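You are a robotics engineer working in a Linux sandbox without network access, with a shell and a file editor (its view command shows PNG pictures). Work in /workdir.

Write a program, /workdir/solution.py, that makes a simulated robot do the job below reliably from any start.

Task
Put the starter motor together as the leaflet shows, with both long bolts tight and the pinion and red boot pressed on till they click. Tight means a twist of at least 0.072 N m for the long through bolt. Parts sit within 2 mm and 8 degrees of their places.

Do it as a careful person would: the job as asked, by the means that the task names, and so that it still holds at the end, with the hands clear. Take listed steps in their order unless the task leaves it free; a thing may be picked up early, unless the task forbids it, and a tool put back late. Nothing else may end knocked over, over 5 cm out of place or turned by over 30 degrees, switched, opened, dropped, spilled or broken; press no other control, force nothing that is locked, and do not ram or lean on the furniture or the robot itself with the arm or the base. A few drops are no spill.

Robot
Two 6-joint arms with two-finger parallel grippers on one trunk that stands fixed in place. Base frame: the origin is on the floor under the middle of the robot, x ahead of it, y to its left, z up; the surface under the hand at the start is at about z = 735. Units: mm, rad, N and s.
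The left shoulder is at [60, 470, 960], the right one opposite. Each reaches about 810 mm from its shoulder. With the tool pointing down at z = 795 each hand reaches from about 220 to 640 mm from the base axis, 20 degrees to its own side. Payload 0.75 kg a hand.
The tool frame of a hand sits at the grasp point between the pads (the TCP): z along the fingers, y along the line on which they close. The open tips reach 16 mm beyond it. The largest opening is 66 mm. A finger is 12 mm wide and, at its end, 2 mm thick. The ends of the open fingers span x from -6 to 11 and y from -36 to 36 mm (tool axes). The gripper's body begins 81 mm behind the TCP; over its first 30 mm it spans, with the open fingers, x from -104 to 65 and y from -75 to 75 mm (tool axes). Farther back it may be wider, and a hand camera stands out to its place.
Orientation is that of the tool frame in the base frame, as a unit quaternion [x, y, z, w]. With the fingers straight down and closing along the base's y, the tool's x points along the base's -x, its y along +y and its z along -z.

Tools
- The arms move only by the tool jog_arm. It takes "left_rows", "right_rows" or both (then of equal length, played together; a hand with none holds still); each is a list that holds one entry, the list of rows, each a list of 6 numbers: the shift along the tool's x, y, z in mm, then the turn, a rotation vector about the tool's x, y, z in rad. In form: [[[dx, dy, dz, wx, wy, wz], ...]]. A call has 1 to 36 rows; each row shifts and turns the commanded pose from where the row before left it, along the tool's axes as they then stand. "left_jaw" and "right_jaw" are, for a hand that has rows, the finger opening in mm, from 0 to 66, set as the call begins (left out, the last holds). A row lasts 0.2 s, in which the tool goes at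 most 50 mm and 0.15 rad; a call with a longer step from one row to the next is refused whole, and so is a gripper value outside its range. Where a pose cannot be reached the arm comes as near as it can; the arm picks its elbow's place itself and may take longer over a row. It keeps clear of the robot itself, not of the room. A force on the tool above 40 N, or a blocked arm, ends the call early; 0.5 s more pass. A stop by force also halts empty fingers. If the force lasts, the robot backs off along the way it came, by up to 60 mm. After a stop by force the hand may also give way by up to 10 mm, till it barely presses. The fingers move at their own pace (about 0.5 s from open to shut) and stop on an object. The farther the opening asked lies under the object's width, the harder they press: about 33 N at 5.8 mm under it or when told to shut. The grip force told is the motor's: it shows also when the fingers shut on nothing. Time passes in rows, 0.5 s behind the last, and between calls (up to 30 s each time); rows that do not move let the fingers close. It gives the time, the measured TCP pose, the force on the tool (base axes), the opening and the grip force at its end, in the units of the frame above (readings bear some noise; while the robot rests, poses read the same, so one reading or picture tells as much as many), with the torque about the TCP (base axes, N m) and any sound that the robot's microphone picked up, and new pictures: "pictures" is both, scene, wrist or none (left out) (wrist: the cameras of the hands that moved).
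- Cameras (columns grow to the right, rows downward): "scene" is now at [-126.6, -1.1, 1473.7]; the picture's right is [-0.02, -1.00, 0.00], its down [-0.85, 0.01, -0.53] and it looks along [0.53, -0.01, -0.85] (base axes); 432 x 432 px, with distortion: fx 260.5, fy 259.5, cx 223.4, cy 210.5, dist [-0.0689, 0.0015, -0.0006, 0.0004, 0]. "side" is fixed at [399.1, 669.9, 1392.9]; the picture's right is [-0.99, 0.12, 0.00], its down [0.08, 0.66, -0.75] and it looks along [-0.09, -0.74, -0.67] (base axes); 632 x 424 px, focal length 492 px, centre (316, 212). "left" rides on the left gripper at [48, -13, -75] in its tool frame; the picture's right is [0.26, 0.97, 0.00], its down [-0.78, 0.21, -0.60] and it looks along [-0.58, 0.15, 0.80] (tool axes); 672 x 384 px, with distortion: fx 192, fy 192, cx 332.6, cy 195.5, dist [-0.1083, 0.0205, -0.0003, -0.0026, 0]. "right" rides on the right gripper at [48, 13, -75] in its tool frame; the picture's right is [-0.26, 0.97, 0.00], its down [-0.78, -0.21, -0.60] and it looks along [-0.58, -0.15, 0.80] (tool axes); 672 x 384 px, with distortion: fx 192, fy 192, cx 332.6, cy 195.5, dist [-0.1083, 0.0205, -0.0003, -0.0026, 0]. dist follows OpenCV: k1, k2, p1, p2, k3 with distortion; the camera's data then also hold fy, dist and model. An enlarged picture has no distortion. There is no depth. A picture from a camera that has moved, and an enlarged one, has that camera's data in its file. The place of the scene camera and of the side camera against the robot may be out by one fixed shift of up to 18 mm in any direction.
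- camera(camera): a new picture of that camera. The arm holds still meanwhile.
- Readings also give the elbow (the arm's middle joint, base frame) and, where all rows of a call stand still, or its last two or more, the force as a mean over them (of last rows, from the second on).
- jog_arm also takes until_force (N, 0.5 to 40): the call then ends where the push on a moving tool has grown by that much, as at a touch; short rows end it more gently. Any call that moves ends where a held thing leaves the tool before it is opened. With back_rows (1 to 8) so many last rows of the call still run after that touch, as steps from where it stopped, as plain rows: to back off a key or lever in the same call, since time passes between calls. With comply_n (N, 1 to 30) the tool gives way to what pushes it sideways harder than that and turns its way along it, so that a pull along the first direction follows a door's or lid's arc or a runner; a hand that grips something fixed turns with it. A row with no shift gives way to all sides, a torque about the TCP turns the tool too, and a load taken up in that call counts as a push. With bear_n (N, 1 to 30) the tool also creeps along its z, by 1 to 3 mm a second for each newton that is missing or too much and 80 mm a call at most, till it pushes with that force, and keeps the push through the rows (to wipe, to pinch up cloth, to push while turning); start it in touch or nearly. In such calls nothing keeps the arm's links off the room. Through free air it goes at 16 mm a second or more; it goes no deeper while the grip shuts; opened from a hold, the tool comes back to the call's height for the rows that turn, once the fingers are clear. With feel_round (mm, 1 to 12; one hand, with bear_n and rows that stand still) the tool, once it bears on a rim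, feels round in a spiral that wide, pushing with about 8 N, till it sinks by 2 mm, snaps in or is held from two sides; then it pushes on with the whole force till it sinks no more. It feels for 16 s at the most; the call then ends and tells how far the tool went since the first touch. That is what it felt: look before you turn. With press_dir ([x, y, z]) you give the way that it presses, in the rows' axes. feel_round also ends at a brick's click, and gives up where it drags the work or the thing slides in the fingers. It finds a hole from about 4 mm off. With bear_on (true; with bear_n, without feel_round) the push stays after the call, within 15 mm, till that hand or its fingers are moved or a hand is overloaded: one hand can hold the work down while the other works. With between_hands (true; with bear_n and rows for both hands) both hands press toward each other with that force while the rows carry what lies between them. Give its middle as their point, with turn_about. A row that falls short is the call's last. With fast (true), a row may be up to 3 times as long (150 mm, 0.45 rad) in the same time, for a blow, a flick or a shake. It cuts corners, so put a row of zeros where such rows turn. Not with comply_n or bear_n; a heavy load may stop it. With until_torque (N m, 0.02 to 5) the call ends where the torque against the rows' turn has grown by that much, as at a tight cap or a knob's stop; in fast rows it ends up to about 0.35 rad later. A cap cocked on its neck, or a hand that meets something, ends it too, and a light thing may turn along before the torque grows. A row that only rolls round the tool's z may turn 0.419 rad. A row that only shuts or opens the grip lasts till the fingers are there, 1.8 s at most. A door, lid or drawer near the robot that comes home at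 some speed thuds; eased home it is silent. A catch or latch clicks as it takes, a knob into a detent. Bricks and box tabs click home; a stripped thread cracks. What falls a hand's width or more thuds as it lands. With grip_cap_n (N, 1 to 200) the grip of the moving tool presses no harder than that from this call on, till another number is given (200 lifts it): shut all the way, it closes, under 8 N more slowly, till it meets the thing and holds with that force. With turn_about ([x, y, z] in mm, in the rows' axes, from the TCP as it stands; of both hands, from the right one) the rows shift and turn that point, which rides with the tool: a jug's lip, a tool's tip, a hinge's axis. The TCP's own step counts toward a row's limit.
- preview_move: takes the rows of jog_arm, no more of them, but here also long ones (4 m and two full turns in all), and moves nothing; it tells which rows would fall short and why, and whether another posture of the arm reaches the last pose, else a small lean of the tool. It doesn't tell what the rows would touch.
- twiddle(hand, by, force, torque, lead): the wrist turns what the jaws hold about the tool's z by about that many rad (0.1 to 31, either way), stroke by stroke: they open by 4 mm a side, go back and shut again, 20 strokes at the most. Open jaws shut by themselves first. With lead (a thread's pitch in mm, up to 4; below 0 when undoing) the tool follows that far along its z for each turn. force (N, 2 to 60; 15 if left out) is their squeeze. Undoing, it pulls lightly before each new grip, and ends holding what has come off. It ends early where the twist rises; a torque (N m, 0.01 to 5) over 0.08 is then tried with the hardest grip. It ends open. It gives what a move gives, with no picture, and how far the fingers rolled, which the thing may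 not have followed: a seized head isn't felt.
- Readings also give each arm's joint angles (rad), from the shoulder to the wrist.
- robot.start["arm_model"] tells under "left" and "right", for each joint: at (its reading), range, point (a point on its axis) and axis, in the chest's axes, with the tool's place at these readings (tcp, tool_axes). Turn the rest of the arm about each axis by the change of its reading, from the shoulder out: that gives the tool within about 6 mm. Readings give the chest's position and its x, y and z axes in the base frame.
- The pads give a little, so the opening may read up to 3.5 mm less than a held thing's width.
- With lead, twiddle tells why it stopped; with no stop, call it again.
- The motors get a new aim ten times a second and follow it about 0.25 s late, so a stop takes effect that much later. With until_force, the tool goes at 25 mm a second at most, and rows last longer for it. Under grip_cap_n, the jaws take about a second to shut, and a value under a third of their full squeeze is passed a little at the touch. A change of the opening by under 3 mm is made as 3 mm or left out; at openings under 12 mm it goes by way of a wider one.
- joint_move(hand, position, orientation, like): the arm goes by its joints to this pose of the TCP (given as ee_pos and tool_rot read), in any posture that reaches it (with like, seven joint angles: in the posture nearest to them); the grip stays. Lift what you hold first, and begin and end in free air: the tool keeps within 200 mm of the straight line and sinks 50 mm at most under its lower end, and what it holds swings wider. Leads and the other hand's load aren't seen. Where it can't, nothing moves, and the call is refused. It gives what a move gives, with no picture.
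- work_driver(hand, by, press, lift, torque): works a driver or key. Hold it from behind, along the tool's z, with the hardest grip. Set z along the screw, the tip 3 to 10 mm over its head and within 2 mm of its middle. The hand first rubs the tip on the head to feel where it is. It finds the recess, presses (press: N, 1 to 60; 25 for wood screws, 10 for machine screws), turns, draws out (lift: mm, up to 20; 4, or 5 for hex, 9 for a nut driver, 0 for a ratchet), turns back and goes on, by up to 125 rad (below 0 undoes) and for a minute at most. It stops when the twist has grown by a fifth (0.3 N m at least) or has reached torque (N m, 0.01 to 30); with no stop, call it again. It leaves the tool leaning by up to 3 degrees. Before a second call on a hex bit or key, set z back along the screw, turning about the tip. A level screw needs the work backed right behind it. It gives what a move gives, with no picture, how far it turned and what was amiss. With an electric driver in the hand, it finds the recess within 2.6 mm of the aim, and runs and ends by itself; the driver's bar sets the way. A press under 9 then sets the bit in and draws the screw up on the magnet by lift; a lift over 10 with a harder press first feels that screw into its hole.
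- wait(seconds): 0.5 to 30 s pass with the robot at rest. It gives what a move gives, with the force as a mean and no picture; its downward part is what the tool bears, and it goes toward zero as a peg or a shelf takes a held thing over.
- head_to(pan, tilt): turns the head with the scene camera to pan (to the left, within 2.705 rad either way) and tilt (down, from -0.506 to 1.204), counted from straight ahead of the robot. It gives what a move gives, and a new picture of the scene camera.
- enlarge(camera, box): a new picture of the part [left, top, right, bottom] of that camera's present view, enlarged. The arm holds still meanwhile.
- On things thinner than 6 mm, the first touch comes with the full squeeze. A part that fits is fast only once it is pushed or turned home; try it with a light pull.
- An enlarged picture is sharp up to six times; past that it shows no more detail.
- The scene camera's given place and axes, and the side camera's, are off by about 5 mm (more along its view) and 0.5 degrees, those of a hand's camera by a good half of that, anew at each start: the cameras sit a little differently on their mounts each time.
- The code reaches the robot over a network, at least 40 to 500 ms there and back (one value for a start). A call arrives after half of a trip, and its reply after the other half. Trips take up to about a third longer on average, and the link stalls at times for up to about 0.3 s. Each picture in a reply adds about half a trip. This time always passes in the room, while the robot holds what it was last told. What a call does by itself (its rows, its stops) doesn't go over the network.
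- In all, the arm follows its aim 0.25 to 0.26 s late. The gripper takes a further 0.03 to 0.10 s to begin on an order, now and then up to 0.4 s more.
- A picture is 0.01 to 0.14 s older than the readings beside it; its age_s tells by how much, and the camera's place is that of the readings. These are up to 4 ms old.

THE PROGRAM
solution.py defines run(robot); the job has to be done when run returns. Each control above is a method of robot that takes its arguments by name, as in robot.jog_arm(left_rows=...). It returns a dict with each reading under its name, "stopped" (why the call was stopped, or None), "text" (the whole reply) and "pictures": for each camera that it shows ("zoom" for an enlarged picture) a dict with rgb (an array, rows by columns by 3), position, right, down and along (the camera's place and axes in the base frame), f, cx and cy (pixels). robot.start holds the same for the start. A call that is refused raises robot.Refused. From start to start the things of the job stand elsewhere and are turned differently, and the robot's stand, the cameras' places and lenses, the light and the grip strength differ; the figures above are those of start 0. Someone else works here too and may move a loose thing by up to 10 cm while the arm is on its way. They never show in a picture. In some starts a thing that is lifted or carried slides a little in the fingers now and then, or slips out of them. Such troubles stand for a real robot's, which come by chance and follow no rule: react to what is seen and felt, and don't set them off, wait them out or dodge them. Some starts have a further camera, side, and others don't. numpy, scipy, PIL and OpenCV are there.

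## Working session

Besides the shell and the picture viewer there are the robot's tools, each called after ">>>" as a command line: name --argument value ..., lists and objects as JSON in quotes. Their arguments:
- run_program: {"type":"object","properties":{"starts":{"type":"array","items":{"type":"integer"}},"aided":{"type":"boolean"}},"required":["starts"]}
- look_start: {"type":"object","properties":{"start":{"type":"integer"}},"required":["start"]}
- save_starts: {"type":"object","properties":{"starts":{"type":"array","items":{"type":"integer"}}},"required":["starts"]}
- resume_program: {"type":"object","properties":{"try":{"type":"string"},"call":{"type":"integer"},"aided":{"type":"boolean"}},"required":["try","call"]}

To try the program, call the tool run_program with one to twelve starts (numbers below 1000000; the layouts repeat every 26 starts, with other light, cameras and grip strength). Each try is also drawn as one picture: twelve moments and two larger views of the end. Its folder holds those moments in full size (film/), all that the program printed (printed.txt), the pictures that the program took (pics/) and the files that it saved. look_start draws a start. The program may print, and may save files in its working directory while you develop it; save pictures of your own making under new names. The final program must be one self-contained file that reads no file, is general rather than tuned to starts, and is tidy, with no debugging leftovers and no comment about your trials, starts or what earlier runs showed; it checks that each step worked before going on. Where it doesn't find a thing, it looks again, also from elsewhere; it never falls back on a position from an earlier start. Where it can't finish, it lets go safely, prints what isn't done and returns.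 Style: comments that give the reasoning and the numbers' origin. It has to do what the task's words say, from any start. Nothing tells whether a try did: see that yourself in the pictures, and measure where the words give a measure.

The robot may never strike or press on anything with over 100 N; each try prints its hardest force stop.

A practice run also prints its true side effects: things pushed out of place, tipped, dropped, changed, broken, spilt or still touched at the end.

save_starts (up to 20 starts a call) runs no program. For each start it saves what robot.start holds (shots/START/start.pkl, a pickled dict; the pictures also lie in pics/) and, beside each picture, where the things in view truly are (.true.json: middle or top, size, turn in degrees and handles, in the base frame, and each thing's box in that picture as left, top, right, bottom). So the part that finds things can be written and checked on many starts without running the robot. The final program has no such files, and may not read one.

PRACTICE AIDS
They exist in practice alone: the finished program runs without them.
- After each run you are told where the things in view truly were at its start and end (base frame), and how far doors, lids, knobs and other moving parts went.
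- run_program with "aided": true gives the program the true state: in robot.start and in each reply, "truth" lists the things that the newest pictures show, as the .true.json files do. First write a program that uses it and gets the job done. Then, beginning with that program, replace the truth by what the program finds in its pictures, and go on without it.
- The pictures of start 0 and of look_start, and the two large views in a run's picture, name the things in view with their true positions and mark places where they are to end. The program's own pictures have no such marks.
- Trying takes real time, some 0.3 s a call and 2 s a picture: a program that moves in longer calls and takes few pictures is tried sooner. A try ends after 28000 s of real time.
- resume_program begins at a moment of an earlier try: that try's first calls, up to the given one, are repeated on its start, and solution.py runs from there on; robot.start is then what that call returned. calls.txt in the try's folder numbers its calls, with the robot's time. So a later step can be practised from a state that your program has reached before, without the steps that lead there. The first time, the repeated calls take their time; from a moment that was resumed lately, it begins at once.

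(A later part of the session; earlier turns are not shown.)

```bash
cd /workdir; cat src/k_steps.py src/l_hands.py
```

```text
# ---------------------------------------------------------------------------
# The leaflet's steps
# ---------------------------------------------------------------------------

class Step(NamedTuple):
    kind: Kind
    seat: tuple  # where its foot belongs, in the bracket's frame
    guide: Kind  # the part that it has to get into or over
    mouth: float  # how high over the seat it gets to the first tight place
    clear: float  # how high over the seat it is clear of all the rest
    inside: float  # below this height it is past the last tight place, and may be let go
    squeeze: float = 200  # N; 200 is all that the gripper has
    most_lean: float = 48
    cant: float = 0  # degrees; the ring is tipped up so that the finger inside it passes the armature

    @property
    def release(self):
        """A height at which the hand must have room to let go."""
        return self.mouth + 2 if self.cant else min(self.inside - 0.7, 4)


STEPS = [
    Step(BEARING, (0, 0, 8.1), BRACKET, 4.3, 16, 3.0),
    Step(HOLDER, (0, 0, 12.8), BRACKET, 6.2, 12, 4.2),
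    Step(BRUSH, (0, BOX, 15.0), HOLDER, 7, 10, 4.8, most_lean=54),
    Step(BRUSH, (0, -BOX, 15.0), HOLDER, 7, 14, 4.8, most_lean=54),
    Step(ARMATURE, (0, 0, 2.5), BRACKET, 12.6, 26, 3.0),
    Step(RING, (0, 0, 10.4), BRACKET, 8.2, 94, 4.8, most_lean=30, cant=22),
    Step(HOUSING, (0, 0, 13.7), ARMATURE, 34.3, 91, 2.2),
    Step(SHIM, (0, 0, 67), ARMATURE, 35.3, 38, 6.0, 10),
    Step(COVER, (0, 0, 65.2), ARMATURE, 37.1, 40, 2.5),
    Step(BOLT, (0, EAR, 10), COVER, 65.1, 68, 3.0),
    Step(BOLT, (0, -EAR, 10), COVER, 65.1, 70, 3.0),
    Step(PINION, (0, 0, 90), ARMATURE, 12.3, 14, 9.0),
    Step(BOOT, (STUD, 0, 10.1), BRACKET, 12.4, 14, 9.0, 5, most_lean=57)]
# The large and the plain are looked for first, so that the small are not mistaken for bits of them.
SEARCH_ORDER = [BRACKET, COVER, HOUSING, ARMATURE, BOOT, RING, HOLDER, BEARING, SHIM, BOLT, PINION, BRUSH]
SEEN = 0.38  # a part is there if this share of its edges is; true fits give 0.45 to 0.7


# ---------------------------------------------------------------------------
# Keeping track of the parts and the motor
# ---------------------------------------------------------------------------

class Scout:
    def __init__(self, robot):
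        self.robot, self.room = robot, Room()
        self.arms = [Arm(robot, side) for side in ("left", "right")]
        self.bracket = Part(BRACKET)
        self.room.parts = [self.bracket] + [Part(step.kind) for step in STEPS]
        self.misses = []  # (kind, place) where a close look did not find it
        self.scene = self.home = None

    @property
    def hold(self):
        return next((arm.hold for arm in self.arms if arm.hold), None)

    def use(self, arm):
        """The other arm makes way; with None, both do."""
        for other in self.arms:
            if other is not arm:
                self.room.park(other)

    def survey(self):
        self.use(None)
        return Survey(overview(self.robot, "scene", self.scene))

    def find_board(self):
        self.use(None)
        for tilt in (0.9, 0.8, 1.0):
            self.scene = View(self.robot.head_to(pan=0.0, tilt=tilt)["pictures"]["scene"])
            survey = self.survey()
            board = survey.board()
            if board.share < SEEN:
                continue
            # The board lies level on the bench and its size is known: that corrects the camera's given place.
            self.room.board = pose([*board.T[:2, 3], BOARD_Z]) @ spin(heading(board.T))
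            for view in (self.scene, survey.view):
                view.T = self.room.board @ inv(board.T) @ view.T
            leaflet = survey.leaflet()
            self.room.walls[1:] = [] if leaflet is None else [Hull(apply(leaflet, LEAFLET.corners), False)]
            self.take_stock(survey)
            if self.bracket.T is not None:
                self.bracket.T, self.bracket.in_motor = upright(self.bracket.T), np.eye(4)
                return
        raise Trouble("the parts board with the end bracket is not in sight")

    def get_ready(self):
        """Calibrate both arms on the bracket; that counts only if it has stayed put meanwhile."""
        self.find_board()
        for arm in self.arms:
            for _ in range(3):
                self.use(arm)
                arm.errors, was = np.zeros(len(ERROR_SPREAD)), self.bracket.T
                calibrated = calibrate(arm, self.room, self.bracket)
                self.find_motor()
                note("calibrated", BRACKET, ok=calibrated, change=gap(was, self.bracket.T))
                if calibrated and np.linalg.norm(gap(was, self.bracket.T)[:2]) < 3:
                    self.place_motor(was)
                    break
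            else:
                raise Trouble(f"the {arm.side} hand does not see the bracket")

    # -- loose parts

    def missed(self, kind, place):
        return sum(k is kind and np.linalg.norm(p - place) < 12 for k, p in self.misses)

    def take_stock(self, survey, only=None):
        """Place the loose parts by a survey, or only this one."""
        room = self.room
        wanted = [only] if only else [p for p in room.parts if p.in_motor is None]
        for part in room.parts:
            if part.T is not None and part not in wanted:
                survey.take(part.body, 2)
        for part in sorted(wanted, key=lambda p: SEARCH_ORDER.index(p.kind)):
            part.T = next((T for score, share, T in survey.candidates(part.kind, room)
                           if score > 0.03 and self.missed(part.kind, apply(T, part.kind.middle)) < 2), None)
            if part.T is not None:
                survey.take(part.body, 2)
        if not only:
            for body in [p.body for p in room.parts if p.T is not None] + [(FIXTURES, room.board), (room.walls, np.eye(4))]:
                survey.take(body, 6)
            room.clutter = survey.clutter()

    def search(self, part):
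        """Look over the bench from the head; failing that, from the hands, which see behind things."""
        self.take_stock(self.survey())
        for x, y in itertools.product((70, -40), (150, -150, 300, 0, -300)):
            if part.T is not None:
                return
            arm = self.look_at(apply(self.room.board, (x, y, 0)), 150, 0)
            view = arm.view_of(self.robot.camera(camera=arm.side)["pictures"][arm.side])
            survey = Survey(overview(self.robot, arm.side, view))
            survey.take(view.near[0], 3)
            self.take_stock(survey, part)

    def look_at(self, point, distance, yaw):
        """Point the hand that does it most easily at a place, and return its arm."""
        yaws, tilts = [yaw + d for d in (0, -25, 25, -50, 50)], [12, 6, 18, 24, 30, 36, 42, 48]
        for farther in (0, 30, 60):
            spots = [(*spot, arm) for arm in self.arms
                     for spot in itertools.islice(self.room.viewpoints(arm, point, distance + farther, yaws, tilts), 1)]
            if spots:
                _, T, arm = min(spots, key=lambda spot: spot[0])
                self.use(arm)
                self.room.travel(arm, T, jaw=66)
                return arm
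        raise Trouble("a place is out of both hands' sight")

    def surroundings(self, part):
        return self.room.bodies([part], part.centre)

    def frame(self, part, T, margin):
        """Points to frame what shows of a part at T."""
        points = apply(T, part.kind.outline)
        if part.kind is BOLT and self.room.on_rest(BOLT, T):
            points = apply(T, [Z * 55, Z * BOLT.height])
        return (points[:, None] + margin * CUBE_DIRECTIONS).reshape(-1, 3)

    def locate(self, part):
        """Find out from close by how a loose part lies."""
        for _ in range(6):
            if part.T is None:
                self.search(part)
            if part.T is None:
                break
            top = np.r_[part.centre[:2], apply(part.T, part.kind.outline)[:, 2].max()]
            arm = self.look_at(top, 45, 50 * self.missed(part.kind, part.centre))
            view = arm.look(self.frame(part, part.T, 16))
            fit = recognise(part.kind, part.T, view, self.room, self.surroundings(part), 15)
            note("locate", part.kind, view, fit)
            if fit.share > SEEN:
                part.T = fit.T
                return
            self.misses.append((part.kind, part.centre))
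            part.T = None
        raise Trouble(f"the {part.kind.name} is not to be found")

    # -- the motor

    @property
    def fitted(self):
        return [p for p in self.room.parts if p.in_motor is not None]

    @property
    def motor(self):
        """The solids of all that is fitted, in the bracket's frame."""
        return [Placed(solid, p.in_motor) for p in self.fitted for solid in p.kind.solids]

    def place_motor(self, T):
        for part in self.fitted:
            part.T = T @ part.in_motor

    def find_motor(self):
        """Look for the motor from the head: first where it was, then up to 110 mm round there."""
        self.use(None)
        for doubt, turn in ((6, 0), (110, 40)):
            frame = zoom_frame(self.scene, ball(self.bracket.centre + 30 * Z, 75 + doubt))
            view = View(self.robot.enlarge(camera="scene", box=frame)["pictures"]["zoom"], self.scene.T)
            guesses = [upright(self.bracket.T) @ spin(a * DEG) for a in range(-turn, turn + 1, 8)]
            fit = match(self.motor, guesses, view, doubt, [8, 8, 0.3, 0.003, 0.003, 0.1], self.surroundings(self.bracket)[:1], 4)
            note("found", BRACKET, change=gap(self.bracket.T, fit.T), share=fit.share)
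            if fit.share > SEEN:
                return self.place_motor(upright(fit.T))
        raise Trouble("the motor is not to be found")

    def sight_motor(self, arm, point, guide=None):
        """Take the motor's place afresh from a picture of what lies round this point of it.
        It stands loose on the board, so any touch may have shifted or turned it."""
        spread = [2, 2, 2, 0.004, 0.004, 0.03]
        for doubt, turn in ((7, 5), (35, 20), (7, 5)):
            view = arm.look(np.vstack([ball(point, 24), ball(self.bracket.centre, 23 + doubt)]))
            view.near += [(arm.hold.part.kind.solids, arm.hold.T)] if arm.hold else []
            hidden = self.room.bodies(self.fitted, point)
            level = pose(self.bracket.T[:3, 3]) @ spin(heading(self.bracket.T))
            fit = fit_edges(self.motor, level, [view], spread, hidden, 5.5)
            guesses = [level @ spin(a * DEG) for a in range(-turn, turn + 1, 5)]
            moved = match(self.motor, guesses, view, doubt, spread, hidden, start=5.5)
            fit = moved if moved.share > fit.share + 0.02 else fit
            note("motor", BRACKET, view, fit, solids=self.motor, change=gap(self.bracket.T, fit.T))
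            if fit.share > SEEN - 0.03:
                point = apply(fit.T @ inv(self.bracket.T), point)
                self.place_motor(fit.T)
                if doubt < 10:
                    if guide not in (None, self.bracket):
                        self.refit(guide, view)
                    return view
            elif doubt > 10:
                break
        raise Lost("the motor is not where it was")

    def refit(self, part, view):
        """A fitted part has some play: the armature leans in its bearing, the others shift and turn."""
        spread = [0.2, 0.2, 0.2, 0.012, 0.012, 0.01] if part.kind is ARMATURE else [0.4, 0.4, 0.1, 0.003, 0.003, 0.02]
        fit = fit_edges(part.kind.solids, part.T, [view], spread, self.surroundings(part), 5.5)
        note("refit", part.kind, view, fit, change=gap(part.T, fit.T))
        if fit.share > SEEN and fit.length > 100:
            part.T, part.in_motor = fit.T, inv(self.bracket.T) @ fit.T


def upright(T):
    """T, standing level on the board."""
    return pose([*T[:2, 3], BOARD_Z]) @ spin(heading(T))


# ---------------------------------------------------------------------------
# Taking parts up and putting them down
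# ---------------------------------------------------------------------------

CARRY_MARGIN = 20  # mm round a carried part, which may slide in the fingers on the way


class Hold:
    """A part in a hand."""

    def __init__(self, plan, part):
        self.arm, self.grasp, self.target, self.part, self.source = plan.arm, plan.grasp, plan.target, part, part.T
        self.in_tool, self.cant = inv(self.arm.tool) @ part.T, np.eye(4)
        # The fingers have drawn it to their middle.
        self.in_tool[1, 3] -= apply(self.in_tool, self.grasp.point)[1]

    @property
    def T(self):
        return self.arm.tool @ self.in_tool

    @property
    def hull(self):
        kind = self.part.kind
        ends = [(kind.radius * math.cos(a), kind.radius * math.sin(a), z)
                for a in np.arange(12) * 30 * DEG for z in (0, kind.height)]
        return Hull(apply(self.in_tool, ends), False)

    @property
    def uncanted(self):
        return self.T @ inv(self.cant)

    def tool_for(self, T):
        return T @ self.cant @ inv(self.in_tool)


def standoff(T, part):
    """The shift that takes the fingertips of a tool at T back from a part, and clear of its top."""
    tips = apply(T, (TIP_MIDDLE, 0, TIP))
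    return approach(T) * (np.clip(apply(part.T, part.kind.outline)[:, 2].max() - tips[2], 0, 25) + 9)


class Handler(Scout):
    def pick(self, part, plan, squeeze):
        arm, grasp, kind = plan.arm, plan.grasp, part.kind
        self.use(arm)
        T = part.T @ grasp.T
        back = standoff(T, part)
        self.room.travel(arm, pose(back) @ T, margin=12, jaw=grasp.opening)
        # A last look, from almost where the hand will grip, takes out the arm's own errors.
        view = arm.look(self.frame(part, part.T, 6))
        fit = match(kind.solids, [part.T], view, 5, [3, 3, 3, 0.01, 0.01, 0.05], self.surroundings(part), start=5.5)
        note("pregrasp", kind, view, fit)
        if fit.share < SEEN:
            raise Trouble(f"the {kind.name} is not where it was")
        part.T = fit.T if kind.fold else nearest_alike(kind, fit.T, part.T)
        T, point = part.T @ grasp.T, apply(inv(grasp.T), grasp.point)
        arm.go(pose(back / 2) @ T)
        arm.go(T)
        arm.settle(T, point, across=0.8, along=0.5, tries=8)
        note("grasp", kind, miss=apply(arm.tool, point) - apply(T, point))
        arm.set_jaw(0, rows=1, grip_cap_n=squeeze)
        arm.set_jaw(0)
        note("shut", kind, width=arm.width)
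        if not grasp.holds(arm.width):
            raise Trouble(f"the fingers shut to {arm.width:.1f} mm on the {kind.name}")
        arm.hold, part.T = Hold(plan, part), None
        self.room.lift_clear(arm)
        self.check_hold()

    def check_hold(self):
        """See how the part sits in the fingers; it may have slid since the last look."""
        hold = self.hold
        arm, kind = hold.arm, hold.part.kind
        if not hold.grasp.holds(arm.width):
            raise Trouble(f"the {kind.name} has left the fingers")
        # Between flat fingers it can shift along them and swing about the closing line, but little else.
        axes = np.kron(np.eye(2), arm.tool[:3, :3])
        spread = axes @ np.diag(np.square([2, 0.5, 2, 0.02, 0.05, 0.03])) @ axes.T
        # The rubber boot flattens between them, to 0.5 mm more than they read.
        flattened = (1 - (arm.width + 0.5) / hold.grasp.width) * (kind is BOOT)
        shape = pose(axes=np.eye(3) - flattened * np.outer(hold.in_tool[1, :3], hold.in_tool[1, :3]))
        solids = [Placed(solid, shape @ pose(-hold.grasp.point)) for solid in kind.solids]
        T, others = hold.T @ pose(hold.grasp.point), self.room.bodies([hold.part], hold.T[:3, 3])
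        view = arm.look(self.frame(hold.part, hold.T, 4))
        fit = match(solids, [T], view, 2.5, spread, others, start=5.5)
        if fit.share < SEEN + 0.04:
            view = arm.look(self.frame(hold.part, hold.T, 12))
            swings = [nudge(T, np.r_[0, 0, 0, axes[:3, 1] * a * DEG]) for a in range(-36, 37, 6)]
            swung = match(solids, swings, view, 11, 4 * spread, others, 4)
            fit = swung if swung.share > max(SEEN, fit.share + 0.05) else fit
        fit = fit._replace(T=fit.T @ pose(-hold.grasp.point))
        note("hold", kind, view, fit, change=gap(hold.in_tool, inv(view.tool) @ fit.T))
        if fit.share < SEEN - 0.08:
            raise Trouble(f"the {kind.name} is not seen in the fingers")
        hold.in_tool = inv(view.tool) @ fit.T

    def let_go(self):
        """Take the push off, open a little and leave upward."""
        hold, arm = self.hold, self.hold.arm
        arm.follow([arm.q], free=False)
        hold.part.T, arm.hold = hold.T, None
        arm.set_jaw(min(hold.grasp.width + RELEASE, 66), grip_cap_n=200)
        arm.go(pose(standoff(arm.tool, hold.part)) @ arm.tool)
        arm.go(arm.within_reach(up(12) @ arm.tool))
        # Wide open, the fingers hide least from the camera.
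        for opening in (66, 50, 36):
            if opening > arm.width and self.room.clearance(arm.tool, fingers(opening), self.room.cloud()) > 4:
                return arm.set_jaw(opening)

    def put_down(self, T):
        hold, hold.cant = self.hold, np.eye(4)
        self.room.travel(hold.arm, hold.tool_for(up(20) @ T), CARRY_MARGIN)
        self.check_hold()
        for height in (6, 1, -3):
            hold.arm.go(hold.tool_for(up(height) @ T), free=height > 3)
        self.let_go()
```

```bash
cd /workdir; cat src/m_fit.py src/j_plan.py
```

```text
# ---------------------------------------------------------------------------
# Putting a part into the motor
# ---------------------------------------------------------------------------

# A soft arm that presses down also slides away from its shoulder. So a part comes down a little short
# of its hole and slides in. For each try: by how much short, and how far to the side (mm).
TRIES = [(1.1, 0), (1.1, 0), (0.3, 0), (1.9, 0), (1.1, 0.6), (1.1, -0.6), (0, 0), (1.1, 0), (2.5, 0), (0.7, 0)]
AWKWARD = 24  # a plan that costs more than this is weighed against a detour
ROUND_THE_RING = (((0, 0, 0.8), 57.2, None),)
# The fingertips press on the gear beside the hub, and on the boot's top: their opening, and their
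# height over the seat. Before they click, the pinion stands 0.7 mm proud and the boot 1.8 mm.
PRESS_POINTS = {PINION: (13, 10.9), BOOT: (0, 19.8)}


class Fitter(Handler):
    def guide(self, step):
        return next(p for p in self.fitted if p.kind is step.guide)

    def course(self, step, height):
        """The pose of a step's part at this height over its seat."""
        guide, seat = self.guide(step), np.array(step.seat, float)
        # The guide's mouth may lie off its ideal place; the armature gives way as the part goes down.
        mouth = (*seat[:2], ARMATURE.height if step.guide is ARMATURE else 0)
        off = apply(guide.in_motor, mouth) - mouth
        share = min(max(height, 0) / step.mouth, 1) if step.guide is ARMATURE else 1
        turn = heading(guide.in_motor) if step.guide is HOLDER else 0
        return self.bracket.T @ pose(seat + off * [share, share, 0] + Z * height) @ spin(turn)

    def aim(self, T):
        """The tool pose that puts the held part at T, or at what counts as T, with the least turn."""
        return self.hold.tool_for(nearest_alike(self.hold.part.kind, T, self.hold.uncanted))

    def height(self, step):
        return apply(inv(self.bracket.T), self.hold.uncanted[:3, 3])[2] - step.seat[2]

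    def fetch(self, step, part):
        """Take the part in a grasp that will do for its seat; if need be, it is first laid down another way."""
        for _ in range(5):
            self.locate(part)
            targets = look_alikes(step.kind, self.course(step, step.release))
            wish = targets, step.clear + 9, step.most_lean, step.cant
            plan = plan_move(self.room, self.arms, part, part.T, *wish)
            detour = (not plan or plan.cost > AWKWARD) and plan_detour(self.room, self.arms, part, *wish)
            if plan and not (detour and detour.cost + EXTRA_MOVE < plan.cost):
                note("plan", step.kind, cost=plan.cost, arm=plan.arm.side, lean=plan.grasp.lean)
                return self.pick(part, plan, step.squeeze)
            if not detour:
                break
            note("detour", step.kind, cost=detour.cost, arm=detour.arm.side, lean=detour.grasp.lean)
            self.pick(part, detour, step.squeeze)
            self.put_down(detour.target)
        raise Trouble(f"there is no way to take hold of the {step.kind.name}")

    def look_again(self, step, height):
        """See both the held part and the place at this height that it has to pass."""
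        self.check_hold()
        self.sight_motor(self.hold.arm, self.course(step, height)[:3, 3], self.guide(step))

    def insert(self, step):
        hold, arm = self.hold, self.hold.arm
        self.use(arm)
        hold.cant, above = hold.grasp.cant(step.cant), self.course(step, step.clear + 15)
        self.room.travel(arm, arm.within_reach(hold.tool_for(nearest_alike(step.kind, above, hold.target))), CARRY_MARGIN)
        self.look_again(step, step.mouth)
        T = self.aim(self.course(step, step.release))
        if not np.isfinite(arm.strain(T)) or leeway(self.room, T, arm.width, self.room.cloud()) < -2:
            raise Trouble(f"the {step.kind.name} sits badly in the fingers")
        arm.go(self.aim(self.course(step, step.clear + 4)))
        if step.cant:
            return self.hover(step)
        outward, level = unit((hold.T[:3, 3] - arm.shoulder) * [1, 1, 0]), step.mouth
        for short, aside in TRIES:
            shift = pose(aside * np.cross(Z, outward) - short * outward)
            arm.go(self.aim(shift @ self.course(step, level + 4.5)))
            self.look_again(step, level)
            arm.settle(self.aim(shift @ self.course(step, level + 3)), hold.in_tool[:3, 3], across=0.5, along=1.3, tries=5)
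            note("settled", step.kind, off=gap(shift @ self.course(step, level + 3), hold.T)[:3])
            level = self.lower(step, shift @ self.course(step, level))
            if level < step.inside:
                return
        raise Trouble(f"the {step.kind.name} does not go in")

    def lower(self, step, first):
        """Go down by way of the pose `first`, in short moves that keep the push under 8 N,
        until the part goes no farther. Returns the height reached."""
        arm = self.hold.arm
        way = arm.line(self.aim(first))
        while True:
            height = self.height(step)
            arm.follow(way + arm.line(self.aim(self.course(step, max(height - 6.5, -3))), *way[-1:]), free=False)
            way = []
            note("lower", step.kind, h=self.height(step), off=gap(self.course(step, self.height(step)), self.hold.T)[:2], F=arm.force)
            if self.height(step) > height - 0.8 or self.height(step) < 1:
                return self.height(step)

    def hover(self, step):
        """A finger inside the ring cannot pass the spigot: the ring is let go just above it."""
        hold, arm = self.hold, self.hold.arm
        for height in (step.mouth + 30, step.mouth + 7):
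            arm.go(self.aim(self.course(step, height)))
            self.look_again(step, step.mouth)
        spigot = apply(self.bracket.T, BRACKET.cloud)
        for height in np.arange(step.mouth + 0.5, step.mouth + 7, 0.5):
            T = self.aim(self.course(step, height))
            if self.room.clearance(T, fingers(arm.width), spigot) > 1.5:
                break
        arm.settle(T, apply(hold.in_tool, hold.grasp.point), across=0.4, along=0.7, tries=10)
        note("settled", step.kind, off=gap(self.course(step, height), hold.uncanted)[:3], h=height)

    def centre_ring(self, step, ring):
        """A ring that hangs on the spigot lies off centre: the fingers close round it to just its width."""
        seat, cloud = self.course(step, 0), self.room.cloud([ring])
        off = unit((ring.centre - seat[:3, 3]) * [1, 1, 0])
        choices = [(arm.strain(seat @ g.T) + 25 * ((seat @ g.T)[:3, 1] @ np.cross(Z, off)) ** 2 + g.lean / 5, arm, g)
                   for g in grasps(RING, ROUND_THE_RING) if g.lean <= 36 for arm in self.arms]
        for cost, arm, grasp in sorted(choices, key=lambda choice: choice[0]):
            if np.isfinite(cost) and leeway(self.room, up(1) @ seat @ grasp.T, 65, cloud) >= 0:
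                self.use(arm)
                self.room.travel(arm, up(100) @ seat @ grasp.T, jaw=65)
                for height in (20, 5):
                    self.sight_motor(arm, ring.centre)
                    arm.go(up(height) @ self.course(step, 0) @ grasp.T)
                arm.settle(self.course(step, 0) @ grasp.T, Z * TIP, across=0.6, along=0.5, tries=8)
                note("centre", RING, off=gap(self.course(step, 0) @ grasp.T, arm.tool), lean=grasp.lean, cost=cost)
                for opening in (grasp.width, 65):
                    arm.set_jaw(opening)
                return self.room.lift_clear(arm)
        raise Trouble("there is no way to get at the seal ring")

    def touch_top(self, step, part):
        """Set an arm's fingertips on a part that has to be pressed, and return the arm."""
        opening, level = PRESS_POINTS[step.kind]
        cloud, top = self.room.cloud([part]), pose(self.course(step, level)[:3, 3])
        # The hand leans a little, so that it is the tips' lower corner that bears, 1 mm off the axis.
        leans = [(tilt, pose(axes=hand_axes(yaw * DEG, tilt * DEG)) @ pose((-TIP_MIDDLE - 4 * np.sign(tilt), 0, -TIP)))
                 for yaw in range(0, 360, 15) for tilt in range(-37, 40, 5) if abs(tilt) > 2]
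        choices = [(arm.strain(top @ T) + (tilt / 8) ** 2, arm, T) for tilt, T in leans for arm in self.arms]
        for cost, arm, T in sorted(choices, key=lambda choice: choice[0]):
            if np.isfinite(cost) and leeway(self.room, up(-2) @ top @ T, opening, cloud) > 1:
                break
        else:
            raise Trouble(f"there is no way to get at the {step.kind.name}")
        note("plan", step.kind, cost=cost, arm=arm.side, lean=math.acos(-T[2, 2]) / DEG)
        self.use(arm)
        self.room.travel(arm, up(14) @ top @ T, margin=12, jaw=opening)
        for height in (6, 2):
            self.sight_motor(arm, top[:3, 3], self.guide(step))
            top = pose(self.course(step, level)[:3, 3])
            arm.go(up(height) @ top @ T)
        arm.settle(up(2) @ top @ T, Z * TIP, across=0.6, along=1, tries=8)
        for _ in range(4):
            height = arm.tool[2, 3]
            arm.go(up(height - 4 - (top @ T)[2, 3]) @ top @ T, free=False)
            note("touch", step.kind, off=gap(top @ T, arm.tool), F=arm.force)
            if arm.tool[2, 3] > height - 1:
                break
        return arm

    @property
    def clicks(self):
        return sum(arm.clicks for arm in self.arms)

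    def press_home(self, step, part, clicks):
        """Press harder and harder until more than so many clicks have been heard. The joints' friction
        yields slowly, so the last pushes are held longer; the robot stops the very last one itself."""
        if self.clicks == clicks:
            arm = self.touch_top(step, part)
            for push, rows in ((14, 4), (20, 6), (25, 6), (29, 8), (32, 10), (35, 30), (38, 30), (48, 6)):
                arm.bear(push, rows)
                note("press", step.kind, push=push, F=arm.force)
                if self.clicks > clicks:
                    break
            arm.bear(0)
            self.room.lift_clear(arm)
        if self.clicks == clicks:
            raise Trouble(f"the {step.kind.name} does not click")
        if not self.inspect(step, part):
            raise Trouble(f"the {step.kind.name} is not in its place")

    def inspect(self, step, part):
        """Whether a part has gone home; a second look, from elsewhere, has the last word.
        If it has not, it keeps the pose in which it is seen, or None."""
        kind, left = step.kind, part.T
        for yaw in (0, 60):
            part.T = nearest_alike(kind, self.course(step, 0), left)
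            top = apply(part.T, Z * kind.height)
            near = [arm for arm in self.arms if not yaw and np.linalg.norm(arm.tool[:3, 3] - top) < 70]
            arm = near[0] if near else self.look_at(top, 45, yaw)
            self.sight_motor(arm, part.centre)
            part.T = seated = nearest_alike(kind, self.course(step, 0), left)
            view, others = arm.look(self.frame(part, seated, 9)), self.surroundings(part)
            # If its guide holds it sideways, its place in the picture tells its height.
            home = fit_edges(kind.solids, seated, [view], [0.4, 0.4, 2, 0.015, 0.015, 0.05], others, 8)
            cocked = [nudge(seated, 0.14 * np.r_[Z * kind.radius, rot(Z * a * DEG) @ X]) for a in range(0, 360, 60)]
            guesses = [left] + cocked + [up(h) @ seated for h in (0, step.inside, step.mouth)]
            free = match(kind.solids, guesses, view, 5, [2, 2, 2, 0.06, 0.06, 0.06], others, 4, 5.5)
            off, free_off = gap(seated, home.T), gap(seated, free.T)
            note("inspect", kind, view, home, off=off, free=free_off, free_share=free.share)
            elsewhere = np.abs(free_off[:3]).max() > 2 or np.linalg.norm(free_off[3:]) > 5 * DEG
            proud = off[2] > (3.5 if kind in PRESS_POINTS else 1.8)
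            if home.share > SEEN - 0.03 and not proud and not (elsewhere and free.share > home.share + 0.08):
                found = inv(self.bracket.T) @ home.T
                part.T, part.in_motor = home.T, pose([*found[:2, 3], step.seat[2]]) @ spin(heading(found))
                return True
        part.T = free.T if free.share > SEEN else None
        return False


# ---------------------------------------------------------------------------
# Choosing a grasp that suits both where a part lies and where it has to go
# ---------------------------------------------------------------------------

class Grasp(NamedTuple):
    T: np.ndarray  # the tool in the part's frame
    point: np.ndarray  # between the fingertips, in the part's frame
    width: float
    lean: float  # of the fingers from the part's axis, in degrees

    @property
    def opening(self):
        """Leaves each finger 5 mm of room."""
        return min(self.width + 10, 66)

    def holds(self, width):
        """Whether this opening is what the fingers read on the part: the pads give by up to 3.5 mm."""
        return max(self.width - 5, 0.8) < width < self.width + 2

    def cant(self, degrees):
        """Tips the part's far side up, about the place where it is held."""
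        return pose(self.point, rot(unit(np.cross(Z, self.point)) * degrees * DEG)) @ pose(-self.point)


class Plan(NamedTuple):
    cost: float
    arm: Arm
    grasp: Grasp
    target: np.ndarray  # the part's pose where it is put down


@functools.lru_cache(maxsize=None)
def grasps(kind, grips=None):
    """The fingers lean only about the line on which they close, so that their faces stay flat on the part."""
    found = []
    for point, width, direction in grips or kind.grips:
        turns = np.arange(0, 360, 15) * DEG if direction is None else direction + np.array([0, math.pi])
        for lean in (0, 6, 12, 18, 24, 30, 36, 42, 45, 48, 51, 54, 57, 66, 78, 90, 102, 114, 129, 135):
            for side, turn in itertools.product((-1, 1) if lean else (1,), turns):
                axes = rot(Z * (turn - 90 * DEG)) @ hand_axes(0, side * lean * DEG)
                # A leaning fingertip has one corner low: it goes that much higher, and a little past the middle.
                tip = point + Z * math.sin(2 * min(lean, 90) * DEG) + axes[:, 2] * [1, 1, 0] * min(3.0, 0.12 * width)
                T = pose(tip, axes) @ pose((-TIP_MIDDLE, 0, -TIP))
                if min(hull.distance(apply(inv(T), kind.cloud)).min() for hull in PALM) > 5:
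                    found.append(Grasp(T, np.array(point, float), width, lean))
    return found


def look_alikes(kind, T):
    """The poses that count as T."""
    count = kind.fold if kind.fold in (1, 2) else 24
    return [T @ spin(2 * math.pi * k / count) for k in range(count)]


def nearest_alike(kind, T, wanted):
    """Of the poses that count as T, the one that is turned most nearly as `wanted`."""
    turn = heading(inv(T) @ wanted)
    return T @ spin(turn - wrap(turn, 2 * math.pi / kind.fold) if kind.fold in (1, 2) else turn)


def approach(T):
    """The way nearest to straight up on which a part stays between the fingers of a tool at T."""
    return unit(Z - T[:3, 1] * T[2, 1])


def leeway(room, T, opening, cloud):
    """The room that the hand has on its way down to T, beyond the least it needs: the
    fingertips are placed to about 1 mm, and the palm swings a good deal more."""
    least = FAR
    for height in (0, 14, 35):
        P = pose(approach(T) * height) @ T
        least = min(least, room.clearance(P, fingers(opening), cloud) - 0.8, room.clearance(P, PALM, cloud) - 5)
        if least < 0:
            break
    return least


def plan_move(room, arms, part, source, targets, rise=0.0, most_lean=180, cant=0):
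    """The easiest way to take a part from source to one of the targets, coming down from `rise`
    above it; None if no one grasp will do."""
    choices = [g for g in grasps(part.kind) if g.lean <= most_lean]
    in_part, cloud = np.array([g.T for g in choices]), room.cloud([part])
    picks, places = source @ in_part, np.array(targets)[:, None] @ np.array([g.cant(cant) @ g.T for g in choices])
    # The more a hand leans, the less of the part its fingers cover.
    leaning = sum((np.arccos(np.clip(-T[..., 2, 2], -1, 1)) / (28 * DEG)) ** 2 for T in (picks, places))
    costs = np.array([arm.strain(picks) + arm.strain(up(30) @ picks) + 1.5 * arm.strain(places)
                      + 0.5 * arm.strain(up(rise) @ places) + leaning for arm in arms])
    clouds = [cloud[np.linalg.norm((cloud - T[:3, 3])[:, :2], axis=1) < 230] for T in (source, targets[0])]
    known, best = {}, None

    def room_at(T, opening, cloud):
        key = (T.round(1) + 0).tobytes(), opening
        if key not in known:
            known[key] = leeway(room, T, opening, cloud)
        return known[key]

    for index in np.argsort(costs, axis=None):
        a, t, g = np.unravel_index(index, costs.shape)
        cost, grasp = costs[a, t, g], choices[g]
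        if not np.isfinite(cost) or (best and cost > best.cost):
            break
        least = room_at(picks[g], grasp.opening, clouds[0])
        if least >= 0:
            spare = least, room_at(places[t, g], min(grasp.width + RELEASE, 66), clouds[1])
            cost += sum(max(0, 3 - s) / 2 for s in spare)
            if spare[1] >= 0 and (best is None or cost < best.cost):
                best = Plan(cost, arms[a], grasp, targets[t])
    return best


RELEASE = 5.0  # by how much the fingers open to let go
EXTRA_MOVE = 12  # what it costs to put a part down and take it again


def free_spots(room, part, near):
    """Places on the board with nothing within 60 mm, the nearest first."""
    grid = apply(room.board, [(x, y, 0) for x in range(-100, 121, 20) for y in range(-260, 261, 20)])
    cloud = room.cloud([part])[::7, :2]
    space = np.array([np.linalg.norm(cloud - p[:2], axis=1).min() for p in grid]) - part.kind.radius
    cost = np.linalg.norm(grid - near, axis=1) / 100 + np.maximum(60 - space, 0) / 8
    return grid[np.argsort(cost)]


def plan_detour(room, arms, part, *wish):
    """Where no one grasp will do: a first move to a free spot, from which the part can be taken to
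    its seat, or failing that be stood up. wish: the arguments of `plan_move` from the targets on."""
    kind, best = part.kind, None
    lying = [[R @ spin(k * 90 * DEG) for k in range(4)] for R in rest_poses(kind)[::3] if abs(R[2, 2]) < 0.5]
    # A long thing is not stood on its end.
    standing = [look_alikes(kind, R) for R in standing_poses(kind)[::2] if kind.height < 2.5 * kind.radius]

    def move(source, spot, turns):
        poses = [pose(spot - Z * apply(R, kind.outline - kind.middle)[:, 2].min()) @ R @ pose(-kind.middle) for R in turns]
        return plan_move(room, arms, part, source, poses)

    spots = []
    for spot in free_spots(room, part, (part.centre + wish[0][0][:3, 3]) / 2):
        if all(np.linalg.norm(spot - other) > 70 for other in spots):
            spots.append(spot)
            for turns in standing + lying:
                first = move(part.T, spot, turns)
                if not first or (best and first.cost > best.cost):
                    continue
                second, further = plan_move(room, arms, part, first.target, *wish), 0
                if not second and standing and first.target[2, 2] < 0.5:
                    second, further = move(first.target, spot, standing[0]), 2 * EXTRA_MOVE
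                if second and (not best or first.cost + second.cost + further < best.cost):
                    best = first._replace(cost=first.cost + second.cost + further)
            if (best and len(spots) > 1) or len(spots) == 6:
                break
    return best
```

```bash
cd /workdir; cat src/f_parts.py src/g_room.py src/d_hand.py
```

```text
# ---------------------------------------------------------------------------
# The parts, measured on enlarged pictures. Each model stands on z = 0 the way
# up that it goes into the motor, whose axis is the bracket's z.
# ---------------------------------------------------------------------------

class Kind:
    """solids: the shape. paints: its colours, the most telling first. grips: (point between the
    fingertips, width, direction in which the fingers close or None for any). fold: how many
    turns about z look alike (0: any)."""

    def __init__(self, name, solids, paints, grips=(), fold=0):
        self.name, self.solids, self.paints, self.grips, self.fold = name, solids, paints, grips, fold
        self.cloud = surface(solids)
        self.height = self.cloud[:, 2].max()
        self.radius = np.hypot(self.cloud[:, 0], self.cloud[:, 1]).max()
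        self.middle = Z * self.height / 2
        self.outline = self.cloud[ConvexHull(self.cloud).vertices]
        self.size = max(self.radius, self.height / 2)
        self.topples = self.height > self.radius


def standing_poses(kind):
    return [spin(yaw * DEG) for yaw in (np.arange(0, 360 / kind.fold, 14) if kind.fold else [0])]


def rest_poses(kind):
    """The turns in which a kind can rest on a flat top."""
    poses = standing_poses(kind)
    if kind.topples:
        if kind is not HOUSING:  # which is alike at both ends
            poses += [pose(axes=rot(X * math.pi)) @ R for R in poses]
        poses += [spin(yaw * DEG) @ pose(axes=rot(Y * 90 * DEG)) @ spin(roll * DEG)
                  for yaw in range(0, 360, 18 if kind.size < 30 else 9) for roll in ((0, 90) if kind.fold == 2 else (0,))]
    return poses


def turned(outline, angle):
    return np.array(outline) @ rot(Z * angle)[:2, :2].T


def only_lines(hull, wanted):
    hull.lines, hull.creases = [line for line in hull.lines if wanted(line)], []
    return hull


# Colours against the board's wood, which takes out the light: log of red over green,
# of green over blue, and of brightness; then how far hue and brightness vary with shading.
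WOOD, BENCH = (0, 0, -0.1, 0.08, 0.45), (-0.34, -0.43, -0.4, 0.08, 0.45)
PAPER, SILVER, STEEL = (-0.16, -0.27, 0.45, 0.08, 0.25), (-0.16, -0.27, 0.1, 0.06, 0.5), (-0.16, -0.27, -0.5, 0.07, 0.6)
BLACK, BROWN, COPPER = (-0.1, -0.2, -1.3, 0.2, 0.35), (0.2, -0.08, -0.3, 0.07, 0.4), (0.45, 0.1, -0.2, 0.15, 0.5)
RED, ORANGE = (0.75, -0.22, -0.4, 0.2, 0.5), (0.6, -0.03, -0.3, 0.17, 0.5)
BRASS, DARK_BRASS = (0.03, 0.36, -0.1, 0.12, 0.4), (0.3, 0.8, -0.8, 0.25, 0.6)

EAR = 34.0  # from the motor's axis to each bolt, along the bracket's y
STUD = -40.0  # the terminal stud, along the bracket's x
BOX = 14.7  # the middle of each brush box, along the holder's y

BRACKET = Kind("end bracket", [
    Lathe([(4.4, 0, 0), (30, 0, 0), (30, 10.1), (25.1, 10.1, 0), (25.1, 16.6), (24.2, 17.4), (23.05, 17.4),
           (23.05, 6.8, 0), (13.7, 6.8, 0), (13.7, 12), (11.85, 12), (11.3, 11.3), (11.3, 7.5, 0), (4.95, 7.5),
           (4.4, 6.8)]),
    Lathe([(0, 6.8, 0), (6.95, 6.8), (6.95, 10.1), (3, 10.1, 0), (3, 21.5, 0), (2, 22.5), (0, 22.5, 0)], (STUD, 0)),
    only_lines(prism([(25, -17.9), (44.1, -30), (52, -27.9), (52, 27.9), (44.1, 30), (25, 17.9)], 0, 6.45),
               lambda line: line[:, 0].max() > 26 and line[:, 2].max() > 1),
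    box(-48, -26, -8, 8, 0, 6.8, False),
    *(Lathe([(2.4, 0, 0), (6.83, 0, 0), (6.83, 10.5), (4.25, 10.5), (2.4, 8.7)], (0, y)) for y in (-EAR, EAR)),
    *(Lathe([(0, 6.8, 0), (1.97, 6.8, 0), (1.97, 17.2, 0), (1.13, 18.5), (0, 18.5, 0)], (x, 0)) for x in (-18, 18)),
    *(circle(3.27, 6.45, (44.1, y)) for y in (-20, 20))],
    [SILVER], [((0, 0, 12.5), 50.2, None)], fold=1)

BEARING = Kind("bearing", [
    Lathe([(3.97, 0, 0), (10.91, 0), (10.91, 5.95), (10.41, 6.95), (9.27, 6.95), (6.04, 6.95), (4.66, 6.95), (3.97, 6.2)])],
    [RED, SILVER], [((0, 0, 4.1), 22, None)])

HOLDER = Kind("brush holder", [
    Lathe([(11.43, 0), (22.32, 0), (22.32, 2.17), (11.43, 2.17)]),
    *(circle(2.37, 2.17, (x, 0)) for x in (-18, 18)),
    # Each box has a back, a sill, two sides and two lips.
    *(box(-6.37, 6.37, s * y0, s * y1, z0, z1) for s in (-1, 1)
      for y0, y1, z0, z1 in ((20.07, 21.21, 2.17, 9.06), (9.58, 12.09, 2, 2.22))),
    *(box(k * x0, k * 7.6, s * y0, s * y1, 2.17, 9.06) for s in (-1, 1) for k in (-1, 1)
      for x0, y0, y1 in ((6.37, 9.3, 20.53), (5.23, 8.53, 9.3)))],
    [DARK_BRASS, BROWN],
    [((0, 0, 5.5), 42.4, 90 * DEG), ((0, BOX, 5.5), 15.2, 0), ((0, -BOX, 5.5), 15.2, 0)], fold=2)

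BRUSH = Kind("brush", [
    Hull([(x * (5.97 - chamfer), y * (4.88 - chamfer), z) for x in (-1, 1) for y in (-1, 1)
          for chamfer, z in ((1.15, 0), (0, 1.85), (0, 12.2))]),
    Lathe([(0, 12.2, 0), (1.59, 12.2, 0), (1.59, 12.84), (0, 12.84, 0)])],
    [BLACK, STEEL], [((0, 0, 8), 12, 0), ((0, 0, 8), 9.8, 90 * DEG)], fold=2)

ARMATURE = Kind("armature", [
    Lathe([(0, 0, 0), (3, 0, 0), (3.82, 0.85), (3.82, 13.5, 0), (8.15, 14.9), (8.15, 25, 0), (15.1, 27.4, 0),
           (15.1, 30, 0), (17.37, 30), (17.37, 54.5), (15.1, 54.5, 0), (15.1, 57.9), (6, 60.7), (6, 64.2),
           (3.82, 64.2, 0), (3.82, 87.5), (3.05, 87.5, 0), (3.05, 98.6, 0), (2, 99.8), (0, 99.8, 0)])],
    [COPPER, STEEL], [((0, 0, 41), 35, None)])

RING = Kind("seal ring", [
    Lathe([(26.3, 0, 0), (27.9, 0, 0), (28.59, 0.8), (28.59, 2.1), (27.9, 2.9, 0), (26.3, 2.9, 0), (25.6, 2.1),
           (25.6, 0.8)])],
    # Squeezed from outside it gives and slips out, so it is taken by its wall.
    [ORANGE], [((27.1 * math.cos(a), 27.1 * math.sin(a), 0.9), 3, a) for a in np.arange(0, 360, 20) * DEG])

HOUSING = Kind("housing", [
    Lathe([(25.56, 0, 0), (27.15, 0), (27.15, 56), (25.56, 56), (25.56, 42.4, 0), (20.12, 42.4), (18.77, 40.9, 0),
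           (18.77, 15.1, 0), (20.12, 13.6, 0), (25.56, 13.6, 0)])],
    [BLACK], [((0, 0, 40), 54.3, None)])

SHIM = Kind("shim", [Lathe([(4.36, 0, 0), (8.99, 0, 0), (8.99, 1.6), (4.36, 1.6)])],
            [BRASS], [((0, 0, -0.8), 18, None)])

COVER = Kind("nose cover", [
    Lathe([(4.22, 0, 0), (24.1, 0, 0), (24.1, 4.72, 0), (28.44, 4.72), (28.44, 9.25), (12.26, 9.25, 0), (12.26, 21.4),
           (11.66, 22.1), (4.92, 22.1), (4.22, 21.4)]),
    *(Lathe([(2.61, 4.22, 0), (6.91, 4.22), (6.91, 9.9), (3.07, 9.9), (2.61, 9.45)], (0, y)) for y in (-34.15, 34.15))],
    [SILVER], [((0, 0, 12.5), 24.5, None)], fold=2)

BOLT = Kind("through bolt", [
    Lathe([(0, 0, 0), (1.9, 0, 0), (2.54, 0.6), (2.54, 69.8, 0), (4.47, 69.8), (4.47, 72.84), (3.63, 74), (2.86, 74),
           (0, 71, 0)])],
    [SILVER], [((0, 0, 69), 8.9, None)])

PINION = Kind("pinion", [
    Lathe([(3.24, 0, 0), (8.83, 0, 0), (8.83, 10.17, 0), (5.77, 10.17), (5.77, 13.22), (3.94, 13.22), (3.24, 12.6)]),
    *(only_lines(prism(turned([(8.62, -1.99), (10.92, -1.29), (10.92, 1.29), (8.62, 1.99)], k * 40 * DEG), 0, 10.17),
                 lambda line: np.hypot(line[:, 0], line[:, 1]).max() > 10) for k in range(9))],
    [STEEL], [((0, 0, 4), 21.5, None)], fold=9)

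BOOT = Kind("boot", [
    Lathe([(0, 12, 0), (3.36, 12, 0), (3.36, 0.97), (4.51, 0), (7.48, 0), (7.48, 12.72), (6.65, 15, 0), (5.2, 16.8, 0),
           (3.26, 18), (0, 18, 0)])],
    [RED], [((0, 0, 7), 15, None)])

# The parts board, with its top at z = 0: the bolts' block, the armature's stand and the ring's rails.
BOARD_SIZE = 145, 300  # half its depth and width
BOARD = box(-BOARD_SIZE[0], BOARD_SIZE[0], -BOARD_SIZE[1], BOARD_SIZE[1], -10, 0)
FIXTURES = [box(89, 111, -266, -194, 0, 50), box(86, 118, 104, 136, 0, 16),
            box(-58, -2, 239, 243, 0, 8), box(-58, -2, 267, 271, 0, 8)]
BOARD_THICKNESS = 10.0
# Where the board's rails and holes can hold a part's foot.
RESTS = {BEARING: [(-30, 100, 8)], HOLDER: [(-30, 175, 8)], RING: [(-30, 255, 8)], SHIM: [(-30, -95, 8)],
         ARMATURE: [(102, 120, 4)], BOLT: [(100, -205, 0), (100, -255, 0)]}
# The leaflet is an A3 sheet that leans back by 25 degrees; the middle of its foot is the origin.
LEAFLET = Hull([(x, y, z) for x, z in ((-1, 0), (193, 0), (115, 270)) for y in (-215, 215)], False)


# ---------------------------------------------------------------------------
# What lies where, and ways for a hand that keep clear of it
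# ---------------------------------------------------------------------------

BENCH_Z = 735.0  # the height given for the work surface; the arms are calibrated to it
BOARD_Z = BENCH_Z + BOARD_THICKNESS
PLATFORM = box(-400, 205, -700, 700, 700, 812, False)  # the robot's own base plate
FAR = 30.0  # clearances beyond this are not told apart


class Part:
    def __init__(self, kind):
        self.kind = kind
        self.T = None  # its pose, as last seen
        self.in_motor = None  # its pose in the bracket's frame, once it is fitted

    @property
    def body(self):
        return self.kind.solids, self.T

    @property
    def centre(self):
        return apply(self.T, self.kind.middle)


class Room:
    def __init__(self):
        self.parts = []
        self.board = None
        self.walls = [PLATFORM]
        self.fixture_cloud = surface(FIXTURES, 3.5)
        self.clutter = np.zeros((0, 3))

    def cloud(self, without=()):
        """Points on everything that stands on the bench."""
        clouds = [apply(p.T, p.kind.cloud) for p in self.parts if p.T is not None and p not in without]
        if self.board is not None:
            clouds.append(apply(self.board, self.fixture_cloud))
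        return np.vstack([self.clutter] + clouds)

    def bodies(self, without=(), near=None):
        """What can hide something near this point."""
        return [(FIXTURES, self.board)] + [p.body for p in self.parts if p.T is not None and p not in without
                                           and np.linalg.norm((p.centre - near)[:2]) < 90]

    def floor(self, points):
        """The height of board or bench under each point."""
        local = apply(inv(self.board), points) * [1, 1, 0] - Z
        return np.where(BOARD.distance(local.reshape(-1, 3)) < 0, BOARD_Z, BENCH_Z)

    def on_rest(self, kind, T):
        foot = apply(inv(self.board), T[:3, 3])
        return T[2, 2] > 0.95 and any(np.abs(foot - rest).max() < 7 and abs(foot[2] - rest[2]) < 3.5
                                      for rest in RESTS.get(kind, ()))

    def lay(self, kind, R, view, pixel):
        """The pose, turned as R, of a thing that rests with its middle on this line of sight."""
        T = pose(view.at_height(pixel, BOARD_Z + kind.size / 2)[0]) @ R @ pose(-kind.middle)
        for _ in range(3):
            points = apply(T, kind.outline)
            middle = apply(T, kind.middle)
            T = pose(view.at_height(pixel, middle[2] - (points[:, 2] - self.floor(points)).min())[0] - middle) @ T
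        return T

    def lies(self, kind, view, pixel):
        """All the ways in which a kind can rest on this line of sight."""
        turns = rest_poses(kind)
        x, y, _ = apply(inv(self.board), view.at_height(pixel, BOARD_Z + kind.size / 2)[0])
        # On the board's edge it may have tipped outward, onto the bench.
        for beyond, outward in ((abs(x) - BOARD_SIZE[0], X * np.sign(x)), (abs(y) - BOARD_SIZE[1], Y * np.sign(y))):
            if abs(beyond) < kind.radius + 8:
                hinge = np.cross(Z, self.board[:3, :3] @ outward)
                turns += [pose(axes=rot(hinge * tilt * DEG)) @ R for tilt in (18, 38) for R in standing_poses(kind)]
        return [self.lay(kind, R, view, pixel) for R in turns]

    def headroom(self, points):
        """The least distance of the points from bench, board and walls."""
        least = min(points[:, 2].min() - BENCH_Z, *(wall.distance(points).min() for wall in self.walls))
        if self.board is not None:
            least = min(least, BOARD.distance(apply(inv(self.board), points)).min())
        return least

    def clearance(self, T, hulls, cloud):
        """The least distance of these solids, carried by the tool at T, from the room and the cloud."""
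        least = min(FAR, self.headroom(apply(T, np.vstack([hull.corners for hull in hulls]))))
        local = apply(inv(T), cloud[np.abs(cloud[:, :2] - T[:2, 3]).max(1) < 220])
        for hull in hulls:
            close = local[local[:, 2] < hull.corners[:, 2].max() + least]
            close = close[((close > hull.corners.min(0) - least) & (close < hull.corners.max(0) + least)).all(1)]
            if len(close):
                least = min(least, hull.distance(close).min())
        return least

    def travel(self, arm, T, margin=14.0, jaw=None):
        """Go to T by the lowest way that keeps the margin: up, across and down."""
        hulls = fingers(max(arm.width, jaw or 0)) + PALM + ([arm.hold.hull] if arm.hold else [])
        cloud = self.cloud()
        if jaw and jaw > arm.width + 2 and self.clearance(arm.tool, fingers(jaw), cloud) < 4:
            self.lift_clear(arm, jaw)
        start = arm.tool
        ends = [self.clearance(P, hulls, cloud) for P in (start, T)]

        def clear(angles, least):
            return all(self.clearance(arm.true_pose(q), hulls, cloud) >= least for q in angles)

        for rise in (0, 15, 30, 50, 75, 100, 130, 170, 220):
            level = min(start[2, 3], T[2, 3]) + rise
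            high = [arm.within_reach(up(level - P[2, 3]) @ P) if level > P[2, 3] + 1 else P for P in (start, T)]
            rising = [] if high[0] is start else arm.line(high[0], pace=22)
            across = arm.sweep(rising[-1] if rising else arm.q, arm.solve(high[1]))
            between = [(a + b) / 2 for a, b in zip(across, across[1:])]
            if clear(across + between, min(margin, *(end + rise / 2 - 1 for end in ends))):
                sinking = [] if high[1] is T else arm.line(T, across[-1], pace=22)
                if clear(rising, min(ends[0], margin) - 2) and clear(sinking, min(ends[1], margin) - 2):
                    return arm.follow(rising + across + sinking, jaw=jaw)
        raise Trouble(f"no clear way for the {arm.side} arm")

    def lift_clear(self, arm, jaw=0):
        """Straight up, till the fingers and what they hold are free of everything, also when opened to `jaw`."""
        hulls, cloud = fingers(max(arm.width, jaw)) + ([arm.hold.hull] if arm.hold else []), self.cloud()
        rise = next((h for h in range(18, 120, 6) if self.clearance(up(h) @ arm.tool, hulls, cloud) > 7), 120)
        arm.go(arm.within_reach(up(rise) @ arm.tool))

    def viewpoints(self, arm, point, distance, yaws, tilts, roll=0.0, margin=20.0):
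        """Tool poses that point the fingers at a place from this far off, the easiest first."""
        away = point - arm.shoulder
        poses = np.array([pose(point, hand_axes(math.atan2(away[1], away[0]) + yaw * DEG, tilt * DEG, roll * DEG))
                          @ pose((-12, 0, -TIP - distance)) for yaw in yaws for tilt in tilts])
        cost = arm.strain(poses) + [(yaw - yaws[0]) ** 2 / 900 + (tilt - tilts[0]) ** 2 / 100
                                    for yaw in yaws for tilt in tilts]
        cloud = self.cloud()
        for i in np.argsort(cost):
            if np.isfinite(cost[i]) and self.clearance(poses[i], fingers(66) + PALM, cloud) >= margin:
                yield cost[i], poses[i]

    def park(self, arm):
        """Off to its own side, out of the other arm's way and the head camera's sight."""
        place = arm.points[SHOULDER] + [260, 40 * np.sign(arm.shoulder[1]), 0]
        if np.linalg.norm(arm.tool[:3, 3] - place) > 40:
            self.travel(arm, pose(place, hand_axes(-0.3 * np.sign(arm.shoulder[1]), 0)), margin=25, jaw=None if arm.hold else 66)


# ---------------------------------------------------------------------------
# The hand's shape in the tool frame, measured on pictures of it
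# ---------------------------------------------------------------------------

TIP = 16.0  # the fingertips' z
TIP_MIDDLE = 3.5  # the x of the middle of their 10 mm edge
# Cross sections of a finger: z, x from and to, y from and to (outward from the tip's inner face).
FINGER_SECTIONS = [(TIP, -1.5, 8.5, -0.12, 1.65), (-4, -8.5, 12.43, 1.84, 10.54), (-26, -17, 17.5, 3.9, 20),
                   (-33, -20, 22, 4.6, 23), (-45, -26, 30, 5.5, 27), (-56, -23, 24, 4, 27), (-78, -21, 21, 3, 26)]
PALM = [box(-25, 23, -77, 77, -110, -77, False),  # the rail that the fingers run on
        box(20, 69, -26, 26, -102, -67, False),  # the camera
        box(-108, -20, -28, 28, -155, -81, False),  # an empty camera mount
        box(-38, 38, -42, 42, -240, -105, False)]  # motors and wrist


@functools.lru_cache(maxsize=64)
def finger_pair(opening):
    solids = []
    for side in (-1, 1):
        for first, last in ((0, 1), (1, 2), (2, 6)):
            corners = [(x, side * (opening / 2 + y), z) for z, x0, x1, y0, y1 in FINGER_SECTIONS[first:last + 1]
                       for x in (x1, x0) for y in (y0, y1)]
            solids.append(Hull(corners, False))
            if first == 0:
                # The edges near the tip that the hand's camera sees.
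                solids[-1].lines = [solids[-1].corners[[a, b]] for a, b in ((0, 2), (0, 1), (2, 6), (1, 5), (0, 4))]
    return solids


def fingers(opening):
    return finger_pair(round(opening, 1))


def hand_axes(yaw, tilt, roll=0.0):
    """Tool axes with the fingers down and the camera looking along yaw; tilt
    leans the fingers toward yaw, roll leans them sideways."""
    return rot(Z * yaw) @ rot(-Y * tilt) @ rot(X * roll) @ np.diag([-1.0, 1.0, -1.0])
```

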